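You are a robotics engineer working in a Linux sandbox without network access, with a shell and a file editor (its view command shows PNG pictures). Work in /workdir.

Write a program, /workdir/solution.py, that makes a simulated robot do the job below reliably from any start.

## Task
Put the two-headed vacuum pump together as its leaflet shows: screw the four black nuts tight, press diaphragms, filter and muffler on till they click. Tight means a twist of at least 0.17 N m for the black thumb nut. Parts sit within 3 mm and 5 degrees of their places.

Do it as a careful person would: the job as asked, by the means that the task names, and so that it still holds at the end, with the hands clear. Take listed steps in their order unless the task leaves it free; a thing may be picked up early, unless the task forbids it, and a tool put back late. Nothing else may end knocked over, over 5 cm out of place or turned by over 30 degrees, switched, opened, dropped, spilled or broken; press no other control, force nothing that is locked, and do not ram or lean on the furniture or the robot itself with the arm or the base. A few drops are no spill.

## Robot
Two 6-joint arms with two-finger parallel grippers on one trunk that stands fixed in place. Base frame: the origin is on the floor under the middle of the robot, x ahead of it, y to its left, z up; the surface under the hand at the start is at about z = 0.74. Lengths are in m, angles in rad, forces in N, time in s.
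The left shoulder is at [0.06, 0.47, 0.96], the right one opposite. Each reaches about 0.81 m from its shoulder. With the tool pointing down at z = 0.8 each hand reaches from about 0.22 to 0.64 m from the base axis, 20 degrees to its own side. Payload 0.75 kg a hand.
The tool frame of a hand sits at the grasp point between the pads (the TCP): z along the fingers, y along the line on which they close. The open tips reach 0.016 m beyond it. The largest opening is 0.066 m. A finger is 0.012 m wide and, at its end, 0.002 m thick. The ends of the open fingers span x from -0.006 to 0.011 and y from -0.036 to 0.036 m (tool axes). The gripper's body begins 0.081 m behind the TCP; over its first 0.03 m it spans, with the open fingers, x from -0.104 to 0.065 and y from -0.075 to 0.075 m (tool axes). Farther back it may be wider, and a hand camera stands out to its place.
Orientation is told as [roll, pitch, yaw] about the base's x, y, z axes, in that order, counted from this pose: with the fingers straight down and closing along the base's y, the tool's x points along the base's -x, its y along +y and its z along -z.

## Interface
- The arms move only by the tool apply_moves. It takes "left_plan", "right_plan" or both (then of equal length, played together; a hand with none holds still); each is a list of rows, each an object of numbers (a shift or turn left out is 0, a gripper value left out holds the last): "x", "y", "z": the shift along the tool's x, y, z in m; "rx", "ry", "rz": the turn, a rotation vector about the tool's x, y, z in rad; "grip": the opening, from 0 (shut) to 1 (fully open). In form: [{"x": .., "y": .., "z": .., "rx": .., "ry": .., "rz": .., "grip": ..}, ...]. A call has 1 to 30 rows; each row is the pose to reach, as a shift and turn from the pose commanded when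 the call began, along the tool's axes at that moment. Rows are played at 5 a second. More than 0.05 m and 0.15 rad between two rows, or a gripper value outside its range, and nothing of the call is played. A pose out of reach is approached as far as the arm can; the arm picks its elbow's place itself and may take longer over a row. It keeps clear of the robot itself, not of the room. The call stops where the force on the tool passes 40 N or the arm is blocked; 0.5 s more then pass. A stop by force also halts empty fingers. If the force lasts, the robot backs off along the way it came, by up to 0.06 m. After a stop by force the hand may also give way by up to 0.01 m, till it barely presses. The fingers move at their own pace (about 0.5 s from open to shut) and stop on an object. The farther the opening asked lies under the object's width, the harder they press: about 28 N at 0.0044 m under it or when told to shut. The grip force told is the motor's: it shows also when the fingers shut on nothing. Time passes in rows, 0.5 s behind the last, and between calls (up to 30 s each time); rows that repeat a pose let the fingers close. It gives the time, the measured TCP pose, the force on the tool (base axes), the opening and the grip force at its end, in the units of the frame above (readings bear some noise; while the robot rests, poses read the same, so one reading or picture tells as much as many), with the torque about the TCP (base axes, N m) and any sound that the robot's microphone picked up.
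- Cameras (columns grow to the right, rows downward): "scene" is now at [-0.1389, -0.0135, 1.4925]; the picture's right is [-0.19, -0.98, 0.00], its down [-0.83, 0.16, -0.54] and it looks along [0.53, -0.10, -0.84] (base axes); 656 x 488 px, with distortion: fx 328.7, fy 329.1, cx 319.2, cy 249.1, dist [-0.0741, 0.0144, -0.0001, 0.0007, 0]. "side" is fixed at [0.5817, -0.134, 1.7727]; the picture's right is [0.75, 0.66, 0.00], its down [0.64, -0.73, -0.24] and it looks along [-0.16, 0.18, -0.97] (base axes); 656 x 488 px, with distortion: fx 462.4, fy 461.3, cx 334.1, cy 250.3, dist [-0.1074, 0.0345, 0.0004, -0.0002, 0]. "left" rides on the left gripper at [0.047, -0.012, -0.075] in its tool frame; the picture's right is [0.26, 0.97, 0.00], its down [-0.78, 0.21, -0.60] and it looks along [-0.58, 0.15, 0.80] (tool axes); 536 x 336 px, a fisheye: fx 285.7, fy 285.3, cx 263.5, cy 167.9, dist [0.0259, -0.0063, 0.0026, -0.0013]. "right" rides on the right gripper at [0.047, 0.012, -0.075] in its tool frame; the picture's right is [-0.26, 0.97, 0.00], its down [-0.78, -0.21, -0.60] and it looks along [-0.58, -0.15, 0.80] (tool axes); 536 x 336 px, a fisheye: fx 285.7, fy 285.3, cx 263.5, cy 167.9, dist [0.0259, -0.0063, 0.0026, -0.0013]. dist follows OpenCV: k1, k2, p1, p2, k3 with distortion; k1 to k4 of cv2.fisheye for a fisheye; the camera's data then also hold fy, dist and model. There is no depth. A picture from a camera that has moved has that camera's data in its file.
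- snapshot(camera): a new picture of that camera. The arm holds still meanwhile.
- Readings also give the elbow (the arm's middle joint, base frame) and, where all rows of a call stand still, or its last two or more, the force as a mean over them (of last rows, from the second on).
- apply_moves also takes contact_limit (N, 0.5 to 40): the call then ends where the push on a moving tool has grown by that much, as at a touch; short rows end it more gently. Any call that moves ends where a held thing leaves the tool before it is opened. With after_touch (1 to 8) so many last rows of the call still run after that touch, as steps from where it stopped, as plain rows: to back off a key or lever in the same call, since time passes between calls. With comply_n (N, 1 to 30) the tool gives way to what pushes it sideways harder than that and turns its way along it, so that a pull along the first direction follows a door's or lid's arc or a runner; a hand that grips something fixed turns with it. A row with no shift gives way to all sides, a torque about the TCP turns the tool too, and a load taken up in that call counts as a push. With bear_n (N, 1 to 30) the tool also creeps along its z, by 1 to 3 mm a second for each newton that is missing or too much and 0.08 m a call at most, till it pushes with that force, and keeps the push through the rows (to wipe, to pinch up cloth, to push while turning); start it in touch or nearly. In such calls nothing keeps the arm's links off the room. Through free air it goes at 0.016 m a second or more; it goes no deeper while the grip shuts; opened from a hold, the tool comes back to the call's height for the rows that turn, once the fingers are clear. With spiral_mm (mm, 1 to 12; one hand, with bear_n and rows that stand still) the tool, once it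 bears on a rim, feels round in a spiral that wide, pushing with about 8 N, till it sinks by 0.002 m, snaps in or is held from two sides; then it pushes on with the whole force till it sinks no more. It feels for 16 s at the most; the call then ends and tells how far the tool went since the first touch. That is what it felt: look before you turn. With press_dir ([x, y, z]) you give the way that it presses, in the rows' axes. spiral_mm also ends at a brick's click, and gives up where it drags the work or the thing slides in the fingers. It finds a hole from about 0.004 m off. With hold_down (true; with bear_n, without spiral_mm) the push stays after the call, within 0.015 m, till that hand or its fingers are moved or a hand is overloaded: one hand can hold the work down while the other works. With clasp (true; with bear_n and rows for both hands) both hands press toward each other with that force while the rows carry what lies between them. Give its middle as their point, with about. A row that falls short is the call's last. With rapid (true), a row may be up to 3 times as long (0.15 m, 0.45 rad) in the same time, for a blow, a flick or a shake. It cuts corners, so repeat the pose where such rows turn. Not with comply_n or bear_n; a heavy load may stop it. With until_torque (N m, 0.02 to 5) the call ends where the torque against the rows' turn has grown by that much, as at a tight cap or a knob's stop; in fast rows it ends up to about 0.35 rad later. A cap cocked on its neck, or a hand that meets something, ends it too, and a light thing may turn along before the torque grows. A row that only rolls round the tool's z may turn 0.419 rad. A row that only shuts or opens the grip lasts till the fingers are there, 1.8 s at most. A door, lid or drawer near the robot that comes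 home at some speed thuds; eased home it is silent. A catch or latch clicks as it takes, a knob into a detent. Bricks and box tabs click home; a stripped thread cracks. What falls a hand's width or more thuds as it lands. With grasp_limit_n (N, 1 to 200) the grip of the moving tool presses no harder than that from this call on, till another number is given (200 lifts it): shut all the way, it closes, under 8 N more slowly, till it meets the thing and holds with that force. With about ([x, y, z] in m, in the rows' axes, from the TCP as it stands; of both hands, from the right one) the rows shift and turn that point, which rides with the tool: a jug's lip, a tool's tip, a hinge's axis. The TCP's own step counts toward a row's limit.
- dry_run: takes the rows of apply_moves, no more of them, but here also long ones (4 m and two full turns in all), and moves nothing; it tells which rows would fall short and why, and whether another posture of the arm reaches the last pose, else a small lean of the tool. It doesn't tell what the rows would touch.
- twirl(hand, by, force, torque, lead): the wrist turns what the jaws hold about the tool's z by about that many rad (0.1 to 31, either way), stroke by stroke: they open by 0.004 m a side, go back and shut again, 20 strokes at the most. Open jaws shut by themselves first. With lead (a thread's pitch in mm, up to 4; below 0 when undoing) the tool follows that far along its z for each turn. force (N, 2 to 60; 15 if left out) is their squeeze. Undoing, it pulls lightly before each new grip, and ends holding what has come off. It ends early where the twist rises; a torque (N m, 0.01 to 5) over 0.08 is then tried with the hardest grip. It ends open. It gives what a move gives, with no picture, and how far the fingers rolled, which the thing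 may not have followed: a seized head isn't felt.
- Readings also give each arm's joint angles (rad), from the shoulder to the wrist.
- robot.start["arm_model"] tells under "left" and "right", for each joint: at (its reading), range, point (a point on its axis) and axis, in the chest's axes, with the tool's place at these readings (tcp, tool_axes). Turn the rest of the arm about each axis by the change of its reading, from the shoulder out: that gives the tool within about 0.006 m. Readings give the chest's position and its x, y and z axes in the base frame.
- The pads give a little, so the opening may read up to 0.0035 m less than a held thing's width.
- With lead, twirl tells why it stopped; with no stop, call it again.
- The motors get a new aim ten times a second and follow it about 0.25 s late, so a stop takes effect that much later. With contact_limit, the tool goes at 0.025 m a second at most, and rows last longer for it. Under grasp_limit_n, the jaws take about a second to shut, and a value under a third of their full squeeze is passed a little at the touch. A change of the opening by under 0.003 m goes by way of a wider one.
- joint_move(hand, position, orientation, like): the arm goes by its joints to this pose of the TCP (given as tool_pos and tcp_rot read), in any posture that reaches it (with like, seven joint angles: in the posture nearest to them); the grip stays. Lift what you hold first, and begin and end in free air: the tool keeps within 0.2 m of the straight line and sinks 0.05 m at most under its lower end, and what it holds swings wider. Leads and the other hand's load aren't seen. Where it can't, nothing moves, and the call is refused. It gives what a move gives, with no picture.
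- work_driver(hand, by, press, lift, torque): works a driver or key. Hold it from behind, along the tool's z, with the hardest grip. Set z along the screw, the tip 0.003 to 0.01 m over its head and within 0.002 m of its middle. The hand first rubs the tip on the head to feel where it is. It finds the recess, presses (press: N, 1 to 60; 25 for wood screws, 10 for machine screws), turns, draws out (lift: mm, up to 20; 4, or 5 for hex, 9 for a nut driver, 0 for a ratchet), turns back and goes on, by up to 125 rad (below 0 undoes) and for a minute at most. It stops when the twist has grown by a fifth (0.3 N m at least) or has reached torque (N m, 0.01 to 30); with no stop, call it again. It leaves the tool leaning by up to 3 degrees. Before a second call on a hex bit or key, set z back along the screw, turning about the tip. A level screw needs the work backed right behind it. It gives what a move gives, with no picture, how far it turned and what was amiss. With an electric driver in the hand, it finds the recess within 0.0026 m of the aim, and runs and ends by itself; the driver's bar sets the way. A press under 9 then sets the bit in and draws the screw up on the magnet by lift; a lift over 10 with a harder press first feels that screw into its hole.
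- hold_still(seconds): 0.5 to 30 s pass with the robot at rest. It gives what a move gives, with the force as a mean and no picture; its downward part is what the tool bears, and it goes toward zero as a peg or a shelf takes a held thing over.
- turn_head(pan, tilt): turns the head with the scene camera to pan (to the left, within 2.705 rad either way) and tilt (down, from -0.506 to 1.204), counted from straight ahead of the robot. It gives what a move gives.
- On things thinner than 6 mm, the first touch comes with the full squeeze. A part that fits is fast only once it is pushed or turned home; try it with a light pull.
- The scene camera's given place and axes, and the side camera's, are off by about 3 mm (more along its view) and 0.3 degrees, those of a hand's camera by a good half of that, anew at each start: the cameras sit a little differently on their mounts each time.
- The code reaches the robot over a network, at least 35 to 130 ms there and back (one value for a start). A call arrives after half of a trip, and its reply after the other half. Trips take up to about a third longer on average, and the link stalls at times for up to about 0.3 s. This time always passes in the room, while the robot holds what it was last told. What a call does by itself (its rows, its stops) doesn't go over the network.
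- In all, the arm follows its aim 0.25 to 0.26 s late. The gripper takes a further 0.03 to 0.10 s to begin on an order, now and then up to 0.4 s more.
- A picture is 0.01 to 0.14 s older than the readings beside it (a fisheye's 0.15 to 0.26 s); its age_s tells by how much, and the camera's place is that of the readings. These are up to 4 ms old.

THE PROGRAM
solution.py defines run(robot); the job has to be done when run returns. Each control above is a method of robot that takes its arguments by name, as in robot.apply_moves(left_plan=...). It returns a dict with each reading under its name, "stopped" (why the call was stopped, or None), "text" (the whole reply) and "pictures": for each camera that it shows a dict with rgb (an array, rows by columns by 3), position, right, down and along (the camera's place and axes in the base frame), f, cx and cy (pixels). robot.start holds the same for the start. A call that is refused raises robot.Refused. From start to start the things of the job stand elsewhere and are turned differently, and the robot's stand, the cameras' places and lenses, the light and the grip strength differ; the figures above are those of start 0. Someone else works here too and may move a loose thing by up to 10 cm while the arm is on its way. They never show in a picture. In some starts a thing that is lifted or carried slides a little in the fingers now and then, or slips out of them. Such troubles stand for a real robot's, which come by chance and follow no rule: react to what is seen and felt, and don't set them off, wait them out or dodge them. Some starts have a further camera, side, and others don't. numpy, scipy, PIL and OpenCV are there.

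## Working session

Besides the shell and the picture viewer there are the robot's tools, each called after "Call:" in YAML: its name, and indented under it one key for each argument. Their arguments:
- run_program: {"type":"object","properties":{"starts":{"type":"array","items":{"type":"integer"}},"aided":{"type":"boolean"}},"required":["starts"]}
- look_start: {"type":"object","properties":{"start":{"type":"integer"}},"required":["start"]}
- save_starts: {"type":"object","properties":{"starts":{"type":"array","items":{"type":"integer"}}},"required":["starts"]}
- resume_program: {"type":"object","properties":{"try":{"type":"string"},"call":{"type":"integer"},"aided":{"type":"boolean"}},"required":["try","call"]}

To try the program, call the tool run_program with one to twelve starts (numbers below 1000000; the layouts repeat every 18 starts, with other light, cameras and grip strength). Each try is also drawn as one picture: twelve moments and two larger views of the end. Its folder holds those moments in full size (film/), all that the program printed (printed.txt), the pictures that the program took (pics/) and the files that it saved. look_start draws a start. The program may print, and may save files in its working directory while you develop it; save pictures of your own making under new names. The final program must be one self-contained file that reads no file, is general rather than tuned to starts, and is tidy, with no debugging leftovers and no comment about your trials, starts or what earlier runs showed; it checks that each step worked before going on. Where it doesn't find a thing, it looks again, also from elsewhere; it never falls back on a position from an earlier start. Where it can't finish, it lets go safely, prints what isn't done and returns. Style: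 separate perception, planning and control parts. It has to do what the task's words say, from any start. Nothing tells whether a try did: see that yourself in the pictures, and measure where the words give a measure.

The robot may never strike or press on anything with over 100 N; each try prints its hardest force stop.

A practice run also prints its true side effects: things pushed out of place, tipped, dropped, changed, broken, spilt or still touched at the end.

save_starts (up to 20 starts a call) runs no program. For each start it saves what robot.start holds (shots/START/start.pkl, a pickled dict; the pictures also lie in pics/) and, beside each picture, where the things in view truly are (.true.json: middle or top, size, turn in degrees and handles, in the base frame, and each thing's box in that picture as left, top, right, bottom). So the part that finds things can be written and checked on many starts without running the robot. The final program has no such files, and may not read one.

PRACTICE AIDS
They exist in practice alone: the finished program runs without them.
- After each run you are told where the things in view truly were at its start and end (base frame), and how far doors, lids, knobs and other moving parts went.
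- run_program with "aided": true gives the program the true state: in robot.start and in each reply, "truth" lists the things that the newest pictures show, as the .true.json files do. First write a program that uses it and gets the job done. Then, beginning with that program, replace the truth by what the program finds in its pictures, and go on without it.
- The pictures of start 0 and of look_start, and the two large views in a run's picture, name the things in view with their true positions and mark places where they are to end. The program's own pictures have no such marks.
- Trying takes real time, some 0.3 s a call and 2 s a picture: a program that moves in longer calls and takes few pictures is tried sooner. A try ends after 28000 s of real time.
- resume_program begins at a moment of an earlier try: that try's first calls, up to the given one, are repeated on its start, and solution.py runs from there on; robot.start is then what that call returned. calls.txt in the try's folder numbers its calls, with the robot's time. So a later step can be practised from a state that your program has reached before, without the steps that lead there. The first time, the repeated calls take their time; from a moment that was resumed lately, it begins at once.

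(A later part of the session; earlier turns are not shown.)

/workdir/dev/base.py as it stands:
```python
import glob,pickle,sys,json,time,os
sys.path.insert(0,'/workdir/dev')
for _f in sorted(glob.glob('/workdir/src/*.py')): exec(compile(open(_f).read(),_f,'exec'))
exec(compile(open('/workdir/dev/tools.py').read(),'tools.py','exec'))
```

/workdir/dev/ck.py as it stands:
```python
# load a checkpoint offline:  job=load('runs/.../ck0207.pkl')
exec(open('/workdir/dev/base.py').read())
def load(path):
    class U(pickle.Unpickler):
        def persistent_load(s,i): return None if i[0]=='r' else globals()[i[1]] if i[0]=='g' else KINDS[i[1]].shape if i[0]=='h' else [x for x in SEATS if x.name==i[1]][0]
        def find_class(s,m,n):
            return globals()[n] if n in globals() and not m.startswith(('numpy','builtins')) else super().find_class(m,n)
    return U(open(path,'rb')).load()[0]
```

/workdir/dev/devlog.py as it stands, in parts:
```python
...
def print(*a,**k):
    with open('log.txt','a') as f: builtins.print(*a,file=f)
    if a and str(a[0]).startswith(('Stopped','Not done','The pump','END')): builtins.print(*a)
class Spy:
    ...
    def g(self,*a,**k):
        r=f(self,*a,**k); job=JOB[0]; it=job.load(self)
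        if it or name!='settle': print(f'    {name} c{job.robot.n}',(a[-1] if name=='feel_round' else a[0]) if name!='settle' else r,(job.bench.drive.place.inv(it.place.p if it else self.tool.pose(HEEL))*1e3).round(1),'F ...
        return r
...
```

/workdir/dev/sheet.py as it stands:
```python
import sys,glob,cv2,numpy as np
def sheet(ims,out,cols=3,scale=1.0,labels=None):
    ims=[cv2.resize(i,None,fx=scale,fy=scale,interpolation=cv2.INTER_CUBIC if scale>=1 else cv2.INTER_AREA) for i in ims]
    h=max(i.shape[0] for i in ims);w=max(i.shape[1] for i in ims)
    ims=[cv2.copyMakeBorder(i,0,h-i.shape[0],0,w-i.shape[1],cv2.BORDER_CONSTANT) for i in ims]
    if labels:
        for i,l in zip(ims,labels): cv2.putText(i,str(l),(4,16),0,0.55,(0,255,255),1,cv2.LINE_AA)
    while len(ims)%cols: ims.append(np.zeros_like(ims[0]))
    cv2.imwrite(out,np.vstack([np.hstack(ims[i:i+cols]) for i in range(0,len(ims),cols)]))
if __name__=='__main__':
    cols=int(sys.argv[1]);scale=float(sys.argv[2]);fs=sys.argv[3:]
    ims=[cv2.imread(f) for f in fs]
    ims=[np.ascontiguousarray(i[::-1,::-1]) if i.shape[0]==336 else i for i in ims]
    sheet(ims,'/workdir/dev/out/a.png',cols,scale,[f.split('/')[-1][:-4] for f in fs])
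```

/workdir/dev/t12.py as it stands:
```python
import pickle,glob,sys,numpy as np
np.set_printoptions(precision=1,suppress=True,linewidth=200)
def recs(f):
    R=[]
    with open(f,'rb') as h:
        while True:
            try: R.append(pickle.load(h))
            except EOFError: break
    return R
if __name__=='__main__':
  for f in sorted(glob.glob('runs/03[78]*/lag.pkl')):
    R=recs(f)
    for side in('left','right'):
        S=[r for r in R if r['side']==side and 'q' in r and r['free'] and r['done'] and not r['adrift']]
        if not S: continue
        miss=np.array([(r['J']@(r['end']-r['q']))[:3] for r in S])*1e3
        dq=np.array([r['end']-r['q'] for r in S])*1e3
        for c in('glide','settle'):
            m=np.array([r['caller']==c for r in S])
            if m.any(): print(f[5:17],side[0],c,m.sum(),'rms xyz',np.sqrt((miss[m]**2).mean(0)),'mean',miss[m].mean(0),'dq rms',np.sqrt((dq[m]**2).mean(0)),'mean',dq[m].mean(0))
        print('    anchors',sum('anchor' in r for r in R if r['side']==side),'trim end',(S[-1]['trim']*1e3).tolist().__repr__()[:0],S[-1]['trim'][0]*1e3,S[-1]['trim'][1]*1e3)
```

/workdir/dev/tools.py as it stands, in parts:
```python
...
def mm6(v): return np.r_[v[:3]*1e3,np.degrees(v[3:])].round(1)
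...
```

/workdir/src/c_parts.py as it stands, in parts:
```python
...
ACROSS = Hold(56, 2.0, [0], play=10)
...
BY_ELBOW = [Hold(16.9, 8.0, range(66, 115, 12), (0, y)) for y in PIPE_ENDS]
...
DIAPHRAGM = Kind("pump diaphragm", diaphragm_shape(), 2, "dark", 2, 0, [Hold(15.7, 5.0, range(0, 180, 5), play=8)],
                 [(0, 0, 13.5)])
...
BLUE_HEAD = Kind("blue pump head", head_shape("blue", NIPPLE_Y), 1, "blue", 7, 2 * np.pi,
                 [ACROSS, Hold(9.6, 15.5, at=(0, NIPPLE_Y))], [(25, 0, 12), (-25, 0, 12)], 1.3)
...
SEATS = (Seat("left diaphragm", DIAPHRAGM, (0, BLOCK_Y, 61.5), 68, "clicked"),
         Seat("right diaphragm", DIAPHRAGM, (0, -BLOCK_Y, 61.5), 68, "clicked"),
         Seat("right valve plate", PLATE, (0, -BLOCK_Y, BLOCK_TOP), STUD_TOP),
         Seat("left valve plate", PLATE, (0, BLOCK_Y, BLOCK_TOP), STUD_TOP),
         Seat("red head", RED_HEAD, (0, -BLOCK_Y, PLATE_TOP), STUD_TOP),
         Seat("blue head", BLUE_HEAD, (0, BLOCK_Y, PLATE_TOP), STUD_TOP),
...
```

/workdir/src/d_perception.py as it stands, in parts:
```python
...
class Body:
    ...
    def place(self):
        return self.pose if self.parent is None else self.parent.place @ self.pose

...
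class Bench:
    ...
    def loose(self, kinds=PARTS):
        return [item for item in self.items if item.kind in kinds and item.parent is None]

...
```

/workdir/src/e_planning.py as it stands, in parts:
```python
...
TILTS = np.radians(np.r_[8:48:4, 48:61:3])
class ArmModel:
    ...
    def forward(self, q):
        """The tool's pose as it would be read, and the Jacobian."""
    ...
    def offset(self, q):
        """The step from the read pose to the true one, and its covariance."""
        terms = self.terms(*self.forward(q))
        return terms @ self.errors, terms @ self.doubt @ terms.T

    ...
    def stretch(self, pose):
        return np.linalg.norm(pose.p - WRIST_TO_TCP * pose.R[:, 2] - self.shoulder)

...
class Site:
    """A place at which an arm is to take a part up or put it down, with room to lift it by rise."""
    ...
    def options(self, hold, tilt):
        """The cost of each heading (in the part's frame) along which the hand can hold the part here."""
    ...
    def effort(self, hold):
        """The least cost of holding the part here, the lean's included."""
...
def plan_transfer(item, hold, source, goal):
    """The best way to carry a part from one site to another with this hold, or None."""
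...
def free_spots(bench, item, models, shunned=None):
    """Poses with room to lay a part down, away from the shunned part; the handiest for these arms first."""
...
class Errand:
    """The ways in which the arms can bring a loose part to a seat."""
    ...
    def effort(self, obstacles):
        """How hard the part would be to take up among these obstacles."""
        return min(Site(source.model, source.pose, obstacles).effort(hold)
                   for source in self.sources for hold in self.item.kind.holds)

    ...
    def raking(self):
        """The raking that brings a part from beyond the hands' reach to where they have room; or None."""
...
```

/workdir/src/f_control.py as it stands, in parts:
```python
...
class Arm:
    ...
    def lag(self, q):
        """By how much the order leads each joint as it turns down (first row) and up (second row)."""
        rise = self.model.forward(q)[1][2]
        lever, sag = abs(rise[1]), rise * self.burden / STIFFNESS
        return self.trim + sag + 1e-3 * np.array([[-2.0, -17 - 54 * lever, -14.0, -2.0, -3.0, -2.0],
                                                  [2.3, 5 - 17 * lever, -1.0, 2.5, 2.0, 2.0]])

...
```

```bash
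cd /workdir; cat > dev/t15.py <<'E'
import sys,numpy as np
sys.path.insert(0,'/workdir/dev')
from t12 import recs
np.set_printoptions(precision=1,suppress=True,linewidth=220,floatmode='fixed')
run,a,b=sys.argv[1],int(sys.argv[2]),int(sys.argv[3])
for r in recs(f'/workdir/runs/{run}/lag.pkl'):
    if a<=r['call']<=b and 'q' in r:
        low,high=r['lag']+r['trim']; share=(r['order']-r['push']-r['end']-low)/(high-low); J=r['J']
        s=[1,2,4]
        print(r['call'],f"{r['caller'][:6]:6} n{r['n']:<2} {'F' if r['free'] else '-'}",'want',((r['end']-r['q0'])*1e3)[s],'got',((r['q']-r['q0'])*1e3)[s],'dord',((r['order']-r['o0'])*1e3)[s],'lead',((r['order']-r['q'])*1e3)[s],'lo',(low*1e3)[s],'hi',(high*1e3)[s],'push',(r['push']*1e3)[s],'dz',f"{(J@(r['end']-r['q0']))[2]*1e3:.1f} {(J@(r['q']-r['q0']))[2]*1e3:.1f}")
print('Jz',J[2])
E
python3 dev/t15.py 039_start111 264 296; python3 dev/t15.py 039_start101 349 389
```

```text
264 swing  n9  - want [ 494.3 -869.3  165.4] got [ 493.9 -863.8  164.4] dord [ 527.1 -874.7  163.9] lead [ -6.3 -19.0   2.2] lo [-54.5 -13.5  -5.5] hi [-6.7 -0.8  1.2] push [0.0 0.0 0.0] dz -8.0 -9.8
265 glide  n1  F want [ 37.8 -68.6  52.8] got [ 35.1 -58.9  46.9] dord [ 37.4 -63.1  51.8] lead [ -4.0 -23.2   7.1] lo [-54.6 -13.5  -5.5] hi [-6.7 -0.8  1.2] push [0.0 0.0 0.0] dz -3.4 -4.8
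267 glide  n3  F want [  4.6  40.6 -48.6] got [  9.9  28.3 -36.2] dord [  2.3  62.0 -60.5] lead [-11.6  10.5 -17.2] lo [-54.2 -15.1  -4.8] hi [-6.3 -1.8  2.1] push [0.0 0.0 0.0] dz -14.4 -14.3
269 settle n1  F want [0.0 0.0 0.8] got [1.3 0.8 6.4] dord [  0.0 -10.8  19.1] lead [-12.9  -1.0  -4.5] lo [-54.7 -14.0  -6.4] hi [-7.1 -0.2  1.0] push [0.0 0.0 0.0] dz -0.1 -1.8
270 settle n1  F want [ 0.0  0.0 -7.6] got [  0.8   7.2 -14.9] dord [ -0.0  -0.0 -10.1] lead [-13.8  -8.2   0.3] lo [-54.8 -14.0  -7.0] hi [-7.1 -0.4  0.2] push [0.0 0.0 0.0] dz 0.7 -2.0
271 settle n1  F want [-4.1  0.0  0.4] got [-0.8 -6.2 11.0] dord [-45.1  -0.0   1.1] lead [-58.1  -2.0  -9.6] lo [-54.8 -14.0  -5.9] hi [-7.1 -0.4  1.0] push [0.0 0.0 0.0] dz 2.7 2.0
272 glide  n3  - want [ -2.2  23.8 -33.0] got [ -2.0   3.2 -15.3] dord [  0.6  25.5 -30.3] lead [-55.5  20.3 -24.6] lo [-55.4 -14.0  -7.0] hi [-7.5 -0.4 -0.6] push [0.0 0.0 0.0] dz -4.8 1.5
273 press  n3  - want [0.0 0.0 0.0] got [-0.9 -0.2  5.9] dord [ 12.0 -17.3  23.4] lead [-42.6   3.3  -7.1] lo [-55.4 -14.0  -7.0] hi [-7.5 -0.4 -0.6] push [11.9  3.4  5.7] dz 0.0 0.2
274 feel_r n28 - want [ 0.0 -0.8  3.3] got [-1.4  4.1  4.3] dord [ 0.0 -1.0  9.2] lead [-41.2  -1.9  -2.2] lo [-55.3 -14.0  -7.0] hi [-7.5 -0.4 -0.6] push [11.9  3.4  5.7] dz 0.0 -1.1
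275 feel_r n28 - want [ 0.0  2.1 -8.7] got [-3.1 11.6 -5.2] dord [-0.1  7.0 -7.6] lead [-38.2  -6.5  -4.7] lo [-55.2 -14.0  -7.0] hi [-7.4 -0.4 -0.6] push [11.9  3.4  5.7] dz -0.0 -2.0
276 press  n2  - want [0.0 0.0 0.0] got [-0.2 -2.8  3.3] dord [-11.9  -3.4  -2.3] lead [-49.9  -7.1 -10.2] lo [-55.2 -14.0  -7.0] hi [-7.4 -0.4 -0.6] push [0.0 0.0 0.0] dz 0.0 0.9
277 glide  n2  - want [ -4.8 -11.0   3.0] got [ -5.2 -32.1  21.5] dord [-10.2 -17.9  12.5] lead [-54.9   7.0 -19.2] lo [-55.4 -14.0  -7.0] hi [-7.5 -0.4 -0.7] push [0.0 0.0 0.0] dz 7.2 14.0
279 glide  n3  F want [-19.3  83.6 -85.3] got [-19.1  75.1 -81.6] dord [-19.7  76.2 -73.1] lead [-55.5   8.1 -10.7] lo [-55.4 -14.0  -7.0] hi [-7.5 -0.4 -0.7] push [0.0 0.0 0.0] dz -11.6 -8.7
281 settle n1  F want [5.0 0.0 3.9] got [7.0 3.9 5.2] dord [53.0 -7.1 13.5] lead [-9.4 -2.9 -2.3] lo [-55.3 -13.1  -7.6] hi [-7.5  1.0 -1.1] push [0.0 0.0 0.0] dz -3.7 -6.7
282 settle n1  F want [-3.7  0.0 -5.0] got [  2.0 -22.6   8.5] dord [-49.8  -0.0 -10.4] lead [-61.2  19.7 -21.2] lo [-55.7 -13.5  -7.7] hi [-7.8  0.4 -1.3] push [0.0 0.0 0.0] dz 2.9 6.7
283 settle n1  F want [4.3 0.0 8.5] got [ 8.2 -0.3 10.3] dord [ 57.1 -19.3  27.3] lead [-12.3   0.7  -4.2] lo [-56.4 -13.5  -9.3] hi [-8.4  0.4 -2.4] push [0.0 0.0 0.0] dz -3.7 -6.4
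284 glide  n2  - want [-11.7  39.1 -46.3] got [-10.8  25.7 -37.9] dord [-56.3  38.9 -51.6] lead [-57.8  13.8 -17.9] lo [-57.0 -13.5  -9.5] hi [-9.1  0.4 -2.7] push [0.0 0.0 0.0] dz -2.9 0.8
285 press  n3  - want [0.0 0.0 0.0] got [-1.0  6.6 -0.7] dord [ 12.7 -10.0  14.4] lead [-44.1  -2.7  -2.8] lo [-56.9 -13.5  -9.5] hi [-9.1  0.4 -2.7] push [11.9  3.4  6.0] dz 0.0 -1.8
286 feel_r n28 - want [ 0.0 -0.3  1.3] got [-3.1  0.9  7.4] dord [0.0 6.2 0.6] lead [-40.9   2.6  -9.5] lo [-56.8 -13.5  -9.5] hi [-9.0  0.4 -2.7] push [11.9  3.4  6.0] dz 0.0 1.0
287 feel_r n28 - want [ 0.0  2.1 -8.3] got [-4.4  4.7  0.3] dord [-0.1  3.3 -2.3] lead [-36.6   1.2 -12.1] lo [-56.8 -13.5  -9.5] hi [-9.0  0.4 -2.7] push [11.9  3.4  6.0] dz -0.0 1.0
288 press  n2  - want [0.0 0.0 0.0] got [ 0.0  1.7 -2.1] dord [-11.9  -3.4   2.6] lead [-48.5  -4.0  -7.4] lo [-56.8 -13.5  -9.5] hi [-9.0  0.4 -2.7] push [0.0 0.0 0.0] dz 0.0 -0.5
289 glide  n2  - want [ -3.8 -17.6  15.1] got [ -5.0 -25.3  22.2] dord [-12.2 -27.2  19.9] lead [-55.7  -5.8  -9.7] lo [-56.9 -13.5  -9.5] hi [-9.1  0.4 -2.7] push [0.0 0.0 0.0] dz 8.1 11.2
291 glide  n2  F want [  1.9  24.9 -28.6] got [ -1.4  21.7 -24.4] dord [ 48.5  31.1 -28.4] lead [ -5.7   3.6 -13.7] lo [-56.9 -13.5  -9.5] hi [-9.1  0.4 -2.7] push [0.0 0.0 0.0] dz -8.2 -5.2
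293 settle n1  F want [ 6.0  0.0 -0.5] got [ 1.9  0.2 -0.6] dord [ 3.2 -2.6  3.0] lead [ -4.4   0.7 -10.1] lo [-56.5 -13.2 -10.2] hi [-8.5  0.9 -3.1] push [0.0 0.0 0.0] dz -3.9 -1.3
294 settle n1  F want [ 4.0  0.0 -0.5] got [ 4.4  2.4 -1.5] dord [ 0.6  0.0 -0.5] lead [-8.2 -1.7 -9.1] lo [-56.0 -13.2 -10.2] hi [-7.8  0.9 -3.1] push [0.0 0.0 0.0] dz -2.7 -3.7
295 glide  n2  - want [  2.6  12.0 -19.3] got [  5.3   3.5 -12.5] dord [  2.8  14.5 -20.1] lead [-10.7   9.4 -16.8] lo [-56.1 -13.2 -10.0] hi [-7.9  0.9 -3.0] push [0.0 0.0 0.0] dz -4.5 -3.7
296 press  n3  - want [0.0 0.0 0.0] got [ 0.7 10.1 -9.4] dord [11.9 -5.1 12.8] lead [ 0.5 -5.8  5.4] lo [-56.1 -13.2 -10.0] hi [-7.9  0.9 -3.0] push [11.9  3.4  6.0] dz 0.0 -3.5
Jz [-0.0 -0.7 -0.4 -0.0 -0.1  0.0]
350 glide  n3  F want [  9.1  36.4 -52.7] got [ 16.4  18.3 -33.1] dord [ 10.0  48.3 -52.5] lead [-15.1  19.4 -20.5] lo [-57.4 -10.7  -0.9] hi [-7.8  1.2  4.5] push [0.0 0.0 0.0] dz -15.4 -15.1
352 settle n1  F want [ 2.0  0.0 -2.4] got [ 4.0 -0.6  0.7] dord [  8.1 -16.6  15.5] lead [-11.0   3.4  -5.7] lo [-58.2  -9.6  -2.5] hi [-8.9  2.8  3.4] push [0.0 0.0 0.0] dz -1.1 -2.5
353 glide  n3  - want [ -9.1  36.3 -42.0] got [ -2.1  21.4 -30.4] dord [-56.5  35.8 -39.3] lead [-65.3  17.8 -14.6] lo [-58.4  -9.5  -3.0] hi [-9.3  2.9  3.1] push [0.0 0.0 0.0] dz -4.2 -4.1
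354 press  n3  - want [0.0 0.0 0.0] got [-3.5  6.5 -4.1] dord [ 18.8 -11.5  17.2] lead [-43.1  -0.3   6.7] lo [-58.4  -9.5  -3.0] hi [-9.3  2.9  3.1] push [11.9  3.3  5.6] dz 0.0 0.2
355 feel_r n28 - want [ 0.0 -0.2  0.8] got [-9.6 12.3 -1.3] dord [ 0.0  6.3 -3.3] lead [-33.4  -6.2   4.7] lo [-58.3  -9.5  -3.0] hi [-9.2  2.9  3.1] push [11.9  3.3  5.6] dz 0.0 1.7
356 feel_r n28 - want [  0.0   2.5 -10.2] got [ -2.4 -10.5  13.8] dord [ -0.1  14.9 -12.3] lead [-31.1  19.2 -21.5] lo [-58.3  -9.5  -3.0] hi [-9.2  2.9  3.1] push [11.9  3.3  5.6] dz -0.0 4.4
357 press  n2  - want [0.0 0.0 0.0] got [ 0.3 -3.8  4.6] dord [-11.9 -16.3  18.4] lead [-43.2   6.7  -7.6] lo [-58.3  -9.5  -3.0] hi [-9.2  2.9  3.1] push [0.0 0.0 0.0] dz 0.0 0.9
358 glide  n1  - want [-1.5 -9.5  5.1] got [ -0.6 -11.8  12.5] dord [-16.7 -25.7  15.8] lead [-59.3  -7.2  -4.3] lo [-58.4  -9.5  -3.0] hi [-9.2  2.9  3.1] push [0.0 0.0 0.0] dz 4.3 3.9
360 glide  n2  F want [ -6.6  33.4 -43.3] got [ -6.9  14.5 -23.9] dord [ -5.7  43.5 -42.0] lead [-58.1  21.7 -22.5] lo [-58.5  -9.5  -3.0] hi [-9.3  2.9  3.0] push [0.0 0.0 0.0] dz -4.7 1.0
362 settle n1  F want [10.1  0.0  0.9] got [7.5 6.9 3.8] dord [ 59.0 -17.2  25.4] lead [-6.6 -2.4 -0.9] lo [-58.2  -8.4  -4.6] hi [-9.2  4.5  2.0] push [0.0 0.0 0.0] dz -6.8 -8.0
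363 settle n1  F want [ 0.0  0.0 -9.8] got [  9.0 -11.5  -3.6] dord [ -2.2  -0.0 -13.9] lead [-17.8   9.1 -11.2] lo [-58.1  -9.1  -4.9] hi [-8.8  3.4  1.5] push [0.0 0.0 0.0] dz 0.9 -1.1
364 settle n1  F want [-4.1  0.0  4.8] got [-5.9  6.4  6.0] dord [-45.4  -5.7  16.8] lead [-57.3  -3.0  -0.4] lo [-59.0  -9.1  -5.9] hi [-10.2   3.4   0.8] push [0.0 0.0 0.0] dz 2.3 0.9
365 glide  n3  - want [ -7.7  34.8 -46.1] got [ -5.9  28.3 -42.2] dord [ -9.2  40.2 -51.8] lead [-60.6   8.8 -10.0] lo [-58.8  -9.8  -6.1] hi [-10.0   2.4   0.6] push [0.0 0.0 0.0] dz -4.1 -3.3
366 press  n3  - want [0.0 0.0 0.0] got [-2.3  4.7 -3.7] dord [13.6 -3.1  9.7] lead [-44.6   1.0   3.4] lo [-58.8  -9.8  -6.1] hi [-10.0   2.4   0.6] push [11.9  3.4  5.8] dz 0.0 0.0
367 feel_r n28 - want [ 0.0 -0.7  2.8] got [-3.5  3.1  2.9] dord [ 0.0  4.0 -0.8] lead [-41.2   1.9  -0.4] lo [-58.7  -9.8  -6.1] hi [-10.0   2.4   0.6] push [11.9  3.4  5.8] dz 0.0 0.8
368 feel_r n28 - want [ 0.0  1.0 -3.9] got [-5.1  5.7  3.0] dord [-0.0  4.8 -3.8] lead [-36.1   1.0  -7.2] lo [-58.6  -9.8  -6.1] hi [-10.0   2.4   0.6] push [11.9  3.4  5.8] dz -0.0 0.9
369 press  n2  - want [0.0 0.0 0.0] got [-0.1 -0.2  0.7] dord [-11.9  -3.4   1.2] lead [-47.8  -2.2  -6.8] lo [-58.6  -9.8  -6.1] hi [-10.0   2.4   0.6] push [0.0 0.0 0.0] dz 0.0 0.1
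370 glide  n2  - want [ -1.3 -25.6  22.3] got [ -0.5 -36.0  31.4] dord [-12.3 -33.3  29.7] lead [-59.5   0.6  -8.5] lo [-58.8  -9.8  -6.1] hi [-10.0   2.4   0.6] push [0.0 0.0 0.0] dz 8.9 11.5
372 glide  n2  F want [  0.7  25.0 -30.5] got [ 11.1  -0.3 -17.8] dord [ 50.2  26.8 -28.0] lead [-20.5  27.7 -18.7] lo [-58.9  -9.8  -6.1] hi [-10.1   2.4   0.6] push [0.0 0.0 0.0] dz -7.4 -5.7
374 settle n1  F want [3.0 0.0 9.8] got [3.8 5.6 8.2] dord [ 11.8 -23.7  28.0] lead [-12.4  -1.7   1.1] lo [-59.8  -8.7  -7.7] hi [-11.6   4.0  -0.5] push [0.0 0.0 0.0] dz -2.9 -5.5
375 settle n1  F want [-3.4  0.0 -3.6] got [  3.7 -12.2  10.9] dord [-51.0  -0.0 -12.2] lead [-67.1  10.6 -22.0] lo [-59.9  -9.4  -7.5] hi [-11.8   3.1  -0.2] push [0.0 0.0 0.0] dz 2.6 1.3
376 settle n1  F want [ 0.0  0.0 -3.8] got [-0.6 -4.2  0.5] dord [ 5.9 -7.5  9.1] lead [-60.5   7.2 -13.4] lo [-61.1  -9.4  -9.1] hi [-12.6   3.1  -1.3] push [0.0 0.0 0.0] dz 0.4 2.0
377 glide  n3  - want [ -9.9  44.4 -47.5] got [ -6.4  33.1 -44.1] dord [-10.4  40.9 -43.9] lead [-64.5  15.0 -13.2] lo [-61.1  -8.9  -9.8] hi [-12.5   3.7  -1.8] push [0.0 0.0 0.0] dz -6.2 -4.5
378 press  n3  - want [0.0 0.0 0.0] got [-1.5  2.2  1.5] dord [15.3 -7.9  9.3] lead [-47.7   4.9  -5.4] lo [-61.0  -8.9  -9.8] hi [-12.5   3.7  -1.8] push [11.9  3.4  5.9] dz 0.0 -0.0
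379 feel_r n28 - want [ 0.0 -1.9  7.5] got [-4.0  1.2  7.8] dord [0.0 0.3 9.0] lead [-43.7   4.0  -4.2] lo [-61.0  -8.9  -9.8] hi [-12.5   3.7  -1.8] push [11.9  3.4  5.9] dz 0.0 1.4
380 feel_r n28 - want [ 0.0  0.6 -2.5] got [-2.4  0.6  3.8] dord [-0.0  3.7 -2.2] lead [-41.3   7.1 -10.2] lo [-60.9  -8.9  -9.8] hi [-12.5   3.7  -1.8] push [11.9  3.4  5.9] dz -0.0 1.0
381 press  n2  - want [0.0 0.0 0.0] got [ 0.5 -0.5 -0.5] dord [-11.9  -3.4   0.4] lead [-53.7   4.2  -9.2] lo [-60.9  -8.9  -9.8] hi [-12.5   3.7  -1.8] push [0.0 0.0 0.0] dz 0.0 -0.1
382 glide  n2  - want [ -6.9 -10.4  13.1] got [ -2.1 -29.6  23.2] dord [-14.2 -23.6  20.5] lead [-65.7  10.2 -12.0] lo [-61.1  -8.9  -9.8] hi [-12.5   3.7  -1.8] push [0.0 0.0 0.0] dz 7.5 10.8
384 glide  n2  F want [ -2.9  32.7 -29.4] got [ -3.7  22.0 -24.1] dord [  1.8  26.2 -27.2] lead [-60.2  14.4 -15.1] lo [-61.1  -8.9  -9.8] hi [-12.5   3.7  -1.8] push [0.0 0.0 0.0] dz -8.0 -3.8
386 settle n1  F want [7.4 0.0 6.7] got [ 1.1 15.9  8.9] dord [55.2 -9.1 19.3] lead [ -6.1 -10.6  -4.6] lo [-60.7  -7.8 -10.6] hi [-12.3   5.3  -2.4] push [0.0 0.0 0.0] dz -5.5 -7.7
387 settle n1  F want [  0.0   0.0 -18.0] got [  1.5  -3.2 -13.2] dord [ -5.3   1.7 -24.2] lead [-12.9  -5.7 -15.6] lo [-60.1  -8.9 -10.9] hi [-11.4   3.7  -2.7] push [0.0 0.0 0.0] dz 1.7 1.5
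388 glide  n2  - want [  3.4  10.7 -17.5] got [ -1.1  15.6 -19.7] dord [  4.6  20.6 -13.5] lead [-7.1 -0.7 -9.4] lo [-60.3  -8.4 -11.6] hi [-11.6   4.1  -3.3] push [0.0 0.0 0.0] dz -4.8 -3.4
389 press  n3  - want [0.0 0.0 0.0] got [ 8.2  0.8 -8.1] dord [7.3 3.4 5.9] lead [-8.0  1.9  4.6] lo [-60.3  -8.4 -11.6] hi [-11.6   4.1  -3.3] push [11.8  3.4  5.9] dz 0.0 -5.0
Jz [-0.0 -0.7 -0.4 -0.0 -0.1 -0.0]
```

```bash
cd /workdir; tail -22 runs/039_start107/log.txt | cut -c1-200; tail -8 runs/039_start107/calls.txt | cut -c1-150; python3 dev/t15.py 039_start107 85 96; grep CHECKPOINT runs/039_start10[34]/log.txt | grep -v secure | cut -c1-170
```

```text
 look v0067 t111.9 r B0.81 jump [-0.   0.1 -0.1 -0.  -0.1  0. ] diap77:0.8 diap47:0.3 | grip [ 8.3  0.  22.1] at [ -0.2 -70.7  69.8  -0.1   0.3 155. ] TRUE [  1. -70.  69.] yaw -5 tilt 0 h15
    settle c67 True [ -0.2 -70.7  69.8] F [-7. -7.  3.]
    press c69 3 [ -1.5 -70.4  63.1] F [-1. -1.  6.]
   ! call 70 t=115.8 None ['heard: snap']
    press c71 1.5 [ -0.8 -70.1  61.3] F [-12. -13.   5.]
 look v0074 t119.7 r B0.81 jump [ 0.4  0.1  0.2  0.  -0.   0. ] diap114:0.8 diap74:0.4 | grip  at [ -2.1 -70.   64.   -1.7  -0.1 155. ] TRUE [  0. -70.  61.] yaw -5 tilt 0 h15
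== CHECKPOINT 74 t119.7 cpu23 wall188 secure right diaphragm
== CHECKPOINT 74 t119.7 cpu30 wall203 right valve plate: valve plate from [ 545. -188.] R cost 13 tilt 12 hold 0 to [544. -97. 806.]
 look v0079 t140.2 r B0.82 jump [-1.  -0.5 -0.4 -0.1 -0.1 -0.1] 
    PLACE plate 227 1.00 0.79 0.99 0.72
 look v0081 t142.1 r B0.72 jump [-0.1 -0.2 -0.1 -0.  -0.1 -0.1] 
    PLACE plate 299 0.96 0.80 0.99 0.64
 look v0085 t145.7 r B0.70 jump [ 0.  -0.  -0.4 -0.  -0.1 -0.1] driv126:0.7
    PLACE plate 320 0.92 0.82 1.00 0.67
   ! call 89 t=151.9 stopped in row 4 (right hand): the held thing left the tool; the commanded pose is now the measured one ['stopped in row 4 (right hand): the held thing left the tool; the commande
right valve plate: the valve plate slipped out of the fingers; trying again.
 look v0092 t154.8 r B0.87 jump [ 0.2  0.4 -0.   0.2  0.   0.1] 
Stopped: a pose is out of reach.
 look v0095 t157.6 r B0.84 jump [ 0.1  0.   0.4  0.1 -0.1  0. ] diap43:0.5
While letting go: a pose is out of reach.
Not done: right valve plate, left valve plate, red head, blue head, far left nut, near left nut, far right nut, near right nut, link pipe, inlet filter, exhaust muffler.
END calls 95 t 157.6 cpu 32.643477701
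88 149.5 s apply_moves
89 151.9 s apply_moves
90 153.2 s apply_moves
91 154.8 s apply_moves
92 154.9 s snapshot
93 156.0 s apply_moves
94 157.6 s apply_moves
95 157.7 s snapshot
86 settle n1  F want [-2.6  0.0 -3.0] got [-1.6 -2.9 -4.1] dord [-11.1   9.9 -16.2] lead [-50.1  -9.3  -4.2] lo [-49.1 -12.2  -5.3] hi [-8.2 -0.1 -0.9] push [0.0 0.0 0.0] dz 1.4 1.5
87 settle n1  F want [0.0 0.0 3.8] got [-5.2 -0.9  5.6] dord [0.9 0.0 7.2] lead [-44.1  -8.3  -2.5] lo [-49.3 -11.7  -5.1] hi [-8.3  0.2 -0.7] push [0.0 0.0 0.0] dz 0.1 3.3
89 glide  n2  F want [-24.6  -1.9  25.7] got [-29.0  -3.7  21.2] dord [ 3.4  1.2 24.1] lead [-10.4  -0.4  -0.6] lo [-51.3 -12.4  -4.9] hi [-10.4  -0.4  -0.6] push [0.0 0.0 0.0] dz 15.0 17.8
91 glide  n3  - want [-24.0 -86.4 110.0] got [-40.0 -71.6  96.6] dord [-62.7 -94.9 105.8] lead [-32.9 -26.6  12.3] lo [-48.9 -11.7  -5.3] hi [-7.9  0.2 -1.0] push [0.0 0.0 0.0] dz 40.0 44.6
94 glide  n3  - want [  25.5 -183.4  157.6] got [  11.5 -186.9  156.8] dord [  49.9 -170.7  143.9] lead [ 6.1 -8.3 -0.2] lo [-49.2 -11.7  -5.3] hi [-8.0  0.2 -1.0] push [0.0 0.0 0.0] dz 39.7 48.7
Jz [ 0.0 -0.6 -0.3  0.0  0.0 -0.0]
runs/039_start103/log.txt:== CHECKPOINT 21 t36.9 cpu7 wall56 left diaphragm: pump diaphragm from [644. 137.] L cost 6 tilt 24 hold 0 to [542.  43. 802.]
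runs/039_start103/log.txt:== CHECKPOINT 46 t70.2 cpu16 wall117 right diaphragm: pump drive from [542. -28.] L cost 2 tilt 16 hold 0 to [527. -18. 740.]
runs/039_start103/log.txt:== CHECKPOINT 65 t99.2 cpu33 wall173 right diaphragm: pump diaphragm from [ 634. -104.] R cost 12 tilt 40 hold 0 to [533. -91. 802.]
runs/039_start103/log.txt:== CHECKPOINT 74 t128.8 cpu46 wall221 right diaphragm: pump drive from [532. -21.] L cost 2 tilt 8 hold 0 to [527. -18. 740.]
runs/039_start104/log.txt:== CHECKPOINT 22 t38.0 cpu6 wall53 left diaphragm: pump diaphragm from [654. 106.] L cost 12 tilt 40 hold 0 to [539.  51. 802.]
runs/039_start104/log.txt:== CHECKPOINT 31 t51.4 cpu9 wall78 left diaphragm: pump diaphragm from [628. 163.] L cost 7 tilt 28 hold 0 to [539.  51. 802.]
runs/039_start104/log.txt:== CHECKPOINT 57 t82.9 cpu13 wall136 right diaphragm: pump diaphragm from [ 633. -124.] R cost 9 tilt 32 hold 0 to [538. -90. 802.]
runs/039_start104/log.txt:== CHECKPOINT 86 t121.7 cpu15 wall187 right valve plate: valve plate from [ 524. -184.] R cost 2 tilt 16 hold 0 to [538. -89. 806.]
runs/039_start104/log.txt:== CHECKPOINT 116 t157.6 cpu24 wall253 left valve plate: valve plate from [544. 143.] L cost 23 tilt 8 hold 1 to [340. 160. 740.]
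runs/039_start104/log.txt:== CHECKPOINT 139 t192.8 cpu26 wall305 left valve plate: valve plate from [342. 158.] L cost 7 tilt 32 hold 0 to [539.  51. 806.]
runs/039_start104/log.txt:== CHECKPOINT 169 t233.5 cpu42 wall388 red head: red pump head from [463. 254.] L cost 12 tilt 8 hold 0 to [310.  80. 740.]
runs/039_start104/log.txt:== CHECKPOINT 191 t272.8 cpu43 wall451 red head: red pump head from [311.  79.] R cost 3 tilt 12 hold 0 to [538. -89. 816.]
runs/039_start104/log.txt:== CHECKPOINT 222 t313.0 cpu65 wall546 blue head: link pipe from [441. -30.] R cost 10 tilt 16 hold 2 to [ 511. -298.  752.]
runs/039_start104/log.txt:== CHECKPOINT 259 t382.0 cpu88 wall668 blue head: link pipe from [446. -28.] R cost 10 tilt 16 hold 2 to [ 478. -319.  752.]
runs/039_start104/log.txt:== CHECKPOINT 292 t445.9 cpu102 wall756 blue head: blue pump head from [ 397. -322.] R cost 24 tilt 8 hold 0 to [325. -20. 740.]
runs/039_start104/log.txt:== CHECKPOINT 314 t483.0 cpu113 wall801 blue head: blue pump head from [326. -18.] L cost 13 tilt 28 hold 0 to [539.  51. 816.]
runs/039_start104/log.txt:== CHECKPOINT 340 t527.5 cpu117 wall853 far left nut: black thumb nut from [445. 141.] L cost 6 tilt 32 hold 0 to [579.  51. 828.]
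runs/039_start104/log.txt:== CHECKPOINT 368 t567.8 cpu119 wall909 screw far left nut
runs/039_start104/log.txt:== CHECKPOINT 440 t744.9 cpu127 wall1360 screw far left nut
runs/039_start104/log.txt:== CHECKPOINT 456 t769.5 cpu130 wall1400 screw far left nut
runs/039_start104/log.txt:== CHECKPOINT 471 t789.4 cpu134 wall1441 screw far left nut
```

```bash
cd /workdir; export OMP_NUM_THREADS=1 OPENBLAS_NUM_THREADS=1; cat > /tmp/d.py <<'E'
exec(open('/workdir/dev/ck.py').read())
from t12 import recs
job=load('/workdir/runs/039_start107/ck0074.pkl'); m=job.arms[1].model
for r in recs('/workdir/runs/039_start107/lag.pkl'):
    if r['call']>=75 and 'q' in r: p=m.forward(r['q'])[0]; print(r['call'],r['caller'],r['q'].round(2),(p.p*1e3).round(),p.R[:,2],round(m.stretch(p),3),mm6(m.offset(r['q'])[0]))
E
python3 /tmp/d.py; python3 dev/sheet.py 2 1 runs/039_start107/v0085.jpg runs/039_start107/v0092.jpg
```

```text
75 glide [ 0.8  0.7  1.1 -0.4  1.   0.7] [524. -89. 886.] [ 0.4  0.  -0.9] 0.542 [ 5.7 -7.9 -2.7  4.2  2.8 -6.7]
77 swing [ 0.5  0.9  0.8  0.1  1.4 -2.6] [ 564. -187.  881.] [ 0.   0.1 -1. ] 0.582 [ 5.  -4.8  1.7  2.6  2.3 -6.3]
78 glide [ 0.5  1.1  0.6  0.1  1.6 -2.6] [ 545. -184.  796.] [-0.2 -0.  -1. ] 0.595 [ 4.7 -4.6  2.1  1.7  1.9 -6.4]
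80 glide [ 0.5  1.1  0.6  0.1  1.5 -2.6] [ 542. -185.  769.] [-0.2 -0.  -1. ] 0.592 [ 4.8 -4.4  2.2  1.6  1.9 -6.6]
82 glide [ 0.5  1.1  0.7  0.1  1.5 -2.6] [ 541. -184.  761.] [-0.2 -0.  -1. ] 0.59 [ 4.9 -4.4  2.2  1.6  1.9 -6.6]
83 settle [ 0.5  1.2  0.6  0.1  1.5 -2.6] [ 540. -185.  756.] [-0.2 -0.  -1. ] 0.591 [ 4.9 -4.4  2.2  1.6  1.9 -6.7]
84 settle [ 0.5  1.1  0.7  0.1  1.5 -2.6] [ 539. -184.  757.] [-0.2 -0.  -1. ] 0.589 [ 4.9 -4.3  2.2  1.6  1.9 -6.7]
86 settle [ 0.5  1.1  0.7  0.1  1.5 -2.6] [ 541. -183.  759.] [-0.2 -0.  -1. ] 0.589 [ 5.  -4.4  2.2  1.6  1.9 -6.7]
87 settle [ 0.5  1.1  0.7  0.1  1.5 -2.6] [ 541. -183.  762.] [-0.2 -0.  -1. ] 0.589 [ 4.9 -4.4  2.2  1.6  1.9 -6.7]
89 glide [ 0.5  1.1  0.7  0.1  1.5 -2.6] [ 544. -183.  781.] [-0.2 -0.  -1. ] 0.59 [ 4.9 -4.5  2.1  1.7  2.  -6.6]
91 glide [ 0.5  1.1  0.6  0.1  1.6 -2.6] [ 549. -182.  825.] [-0.1 -0.  -1. ] 0.594 [ 4.7 -4.7  2.   1.9  2.  -6.3]
94 glide [ 0.5  1.1  0.4  0.1  1.8 -2.6] [ 554. -180.  875.] [-0.1  0.  -1. ] 0.603 [ 4.5 -5.2  1.9  1.9  2.1 -5.7]
```

View /workdir/dev/out/a.png

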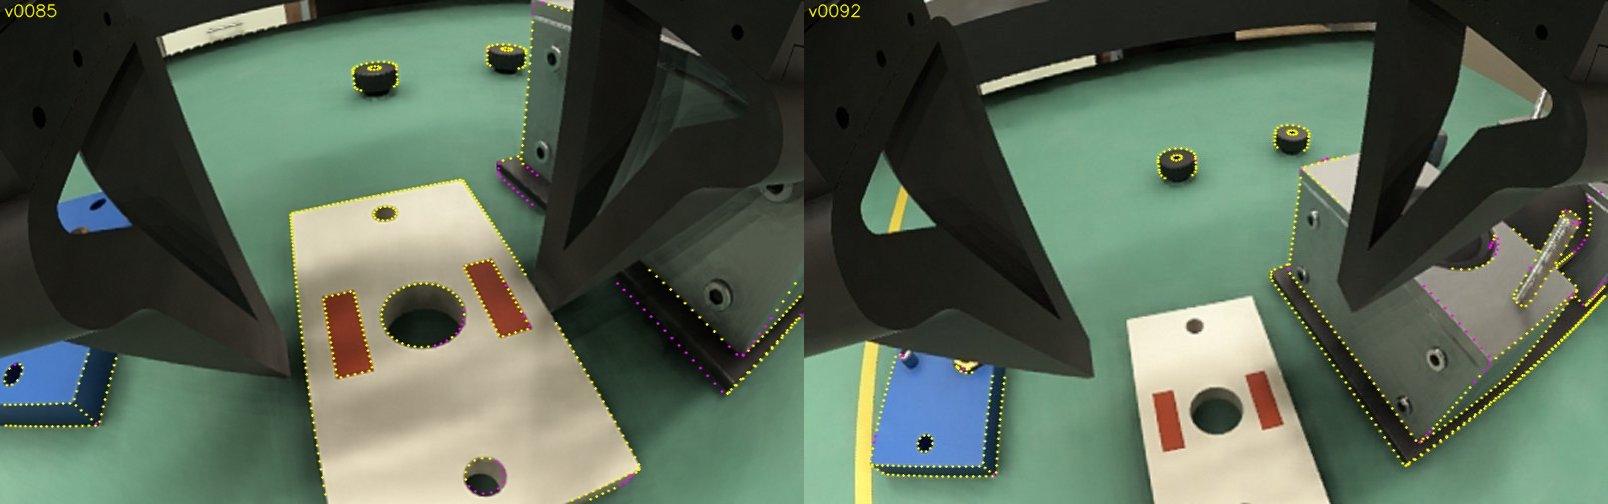

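```bash
cd /workdir; export OMP_NUM_THREADS=1 OPENBLAS_NUM_THREADS=1; cat > /tmp/d.py <<'E'
exec(open('/workdir/dev/ck.py').read())
job=load('/workdir/runs/039_start104/ck0222.pkl'); b=job.bench
for i in b.items: print(i.kind.name,(i.place.p*1e3).round(),round(np.degrees(i.place.yaw)))
it=b.loose([BLUE_HEAD])[0]; e=Errand(b,it,SEATS[5],job.models)
print('src',[[s.effort(h) for h in it.kind.holds] for s in e.sources],'goal',[g.effort(it.kind.holds[0]) for g in e.goals])
for t in TILTS[:10]: print(round(np.degrees(t)),e.sources[1].options(ACROSS,t),e.goals[0].options(ACROSS,t))
sp=free_spots(b,it,set(job.models)); print(len(sp))
for k,s in enumerate(sp[:140]):
    second=plan_transfer(it,ACROSS,Site(job.models[0],s,e.obstacles),e.goals[0])
    first=plan_transfer(it,ACROSS,e.sources[1],Site(job.models[1],s,e.obstacles))
    if k<10 or (first and second): print(k,(s.p[:2]*1e3).round(),round(np.degrees(s.yaw)),first and round(first.cost),second and round(second.cost))
E
time python3 /tmp/d.py
```

```text
pump drive [538. -19. 740.] 0
valve plate [538. -89. 806.] 0
valve plate [538.  50. 806.] 0
blue pump head [ 462. -280.  740.] 22
red pump head [537. -90. 816.] 0
link pipe [441. -30. 740.] 178
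inlet filter [ 695. -293.  740.] 170
exhaust muffler [676. 190. 740.] 6
black thumb nut [446. 141. 740.] 90
black thumb nut [ 421. -181.  740.] 173
black thumb nut [370.  27. 740.] 1
black thumb nut [368. -85. 740.] 177
pump diaphragm [538. -90. 802.] 25
pump diaphragm [538.  52. 802.] 50
src [[inf, inf], [np.float64(0.32762261804684467), np.float64(0.31346622297643095)]] goal [np.float64(5.89356669776243), inf]
8 {np.float64(0.0): np.float64(0.015694380185255083)} {}
12 {np.float64(0.0): np.float64(0.5268851471863464)} {}
16 {np.float64(0.0): np.float64(2.1775991862922703)} {}
20 {} {}
24 {} {}
28 {} {np.float64(0.0): np.float64(3.9007287090965033)}
32 {} {np.float64(0.0): np.float64(0.9027148919769967)}
36 {} {np.float64(0.0): np.float64(0.6587358979010165)}
40 {} {np.float64(0.0): np.float64(0.6585589835430785)}
44 {} {np.float64(0.0): np.float64(0.6583762364098975)}
1135
0 [295. -20.] -25 None None
1 [295. -40.] 25 None None
2 [280. -20.] 0 None None
3 [280.   0.] 0 None None
4 [280. -40.] 0 None None
5 [280.  20.] 0 None None
6 [280.  40.] 0 None None
7 [280. -60.] 0 None None
8 [295. -20.] 25 None None
9 [295. -40.] 50 None None
85 [325. -20.] -50 3 14
92 [325.  80.] 50 2 15
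110 [325.   0.] -50 8 17
111 [340. 100.] 25 9 7
125 [340.  80.] 25 3 7
127 [325. 100.] 50 3 15
136 [325.  60.] 50 3 16
real	0m17.692s
user	0m17.523s
sys	0m0.132s
```

```bash
cd /workdir; export OMP_NUM_THREADS=1 OPENBLAS_NUM_THREADS=1; cat > /tmp/d2.py <<'E'
exec(open('/workdir/dev/ck.py').read())
job=load('/workdir/runs/039_start103/ck0074.pkl'); b=job.bench
for i in b.items: print(i.kind.name,(i.place.p*1e3).round(),round(np.degrees(i.place.yaw)))
it=b.loose([DIAPHRAGM])[0]; e=Errand(b,it,SEATS[1],job.models)
print([mm6(m.offset(np.array([.6,1.1,.6,0,1,0]))[0]) for m in job.models])
_p=plan_raking
def plan_raking(source,pipe,part,pull,obst):
    r=_p(source,pipe,part,pull,obst); print('LR'[source.model is job.models[1]],(pull*1e3).round(),[source.effort(h) for h in BY_ELBOW],r and r.cost); return r
print(e.raking())
E
time python3 /tmp/d2.py
```

```text
pump drive [532. -21. 740.] 1
valve plate [ 553. -194.  740.] 7
valve plate [532. 131. 740.] 2
blue pump head [ 544. -292.  740.] -30
red pump head [576. 222. 740.] -12
link pipe [443. -20. 740.] -165
pump diaphragm [530.  51. 803.] -34
inlet filter [ 662. -224.  740.] 172
exhaust muffler [695. 258. 740.] 9
black thumb nut [327.  64. 740.] 2
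black thumb nut [365. -86. 740.] 177
black thumb nut [342. -29. 740.] 178
black thumb nut [ 387. -146.  740.] 174
pump diaphragm [661. -17. 740.] 35
[array([ 3.5,  3.3, -4.7,  2.3,  2.6, -0.3]), array([ 4.1, -9.5, -2.5, -0.4,  2.7,  0.1])]
R [   0. -140.    0.] [np.float64(1.4339652754072654), inf] None
R [ -15. -120.    0.] [np.float64(1.4339652754072654), inf] None
L [-15. 140.   0.] [np.float64(0.3123016157766733), np.float64(4.092794172897234)] None
R [ -15. -140.    0.] [np.float64(1.4339652754072654), inf] None
L [-30. 140.   0.] [np.float64(0.3123016157766733), np.float64(4.092794172897234)] None
L [-30. 120.   0.] [np.float64(0.3123016157766733), np.float64(4.092794172897234)] None
R [   0. -120.    0.] [np.float64(1.4339652754072654), inf] None
R [ -30. -140.    0.] [np.float64(1.4339652754072654), inf] None
L [-15. 120.   0.] [np.float64(0.3123016157766733), np.float64(4.092794172897234)] None
R [ -15. -100.    0.] [np.float64(1.4339652754072654), inf] None
R [  15. -140.    0.] [np.float64(1.4339652754072654), inf] None
R [ -30. -120.    0.] [np.float64(1.4339652754072654), inf] None
R [   0. -100.    0.] [np.float64(1.4339652754072654), inf] None
L [  0. 140.   0.] [np.float64(0.3123016157766733), np.float64(4.092794172897234)] None
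R [  15. -120.    0.] [np.float64(1.4339652754072654), inf] None
R [ -30. -100.    0.] [np.float64(1.4339652754072654), inf] None
None
real	0m5.867s
user	0m5.823s
sys	0m0.040s
```

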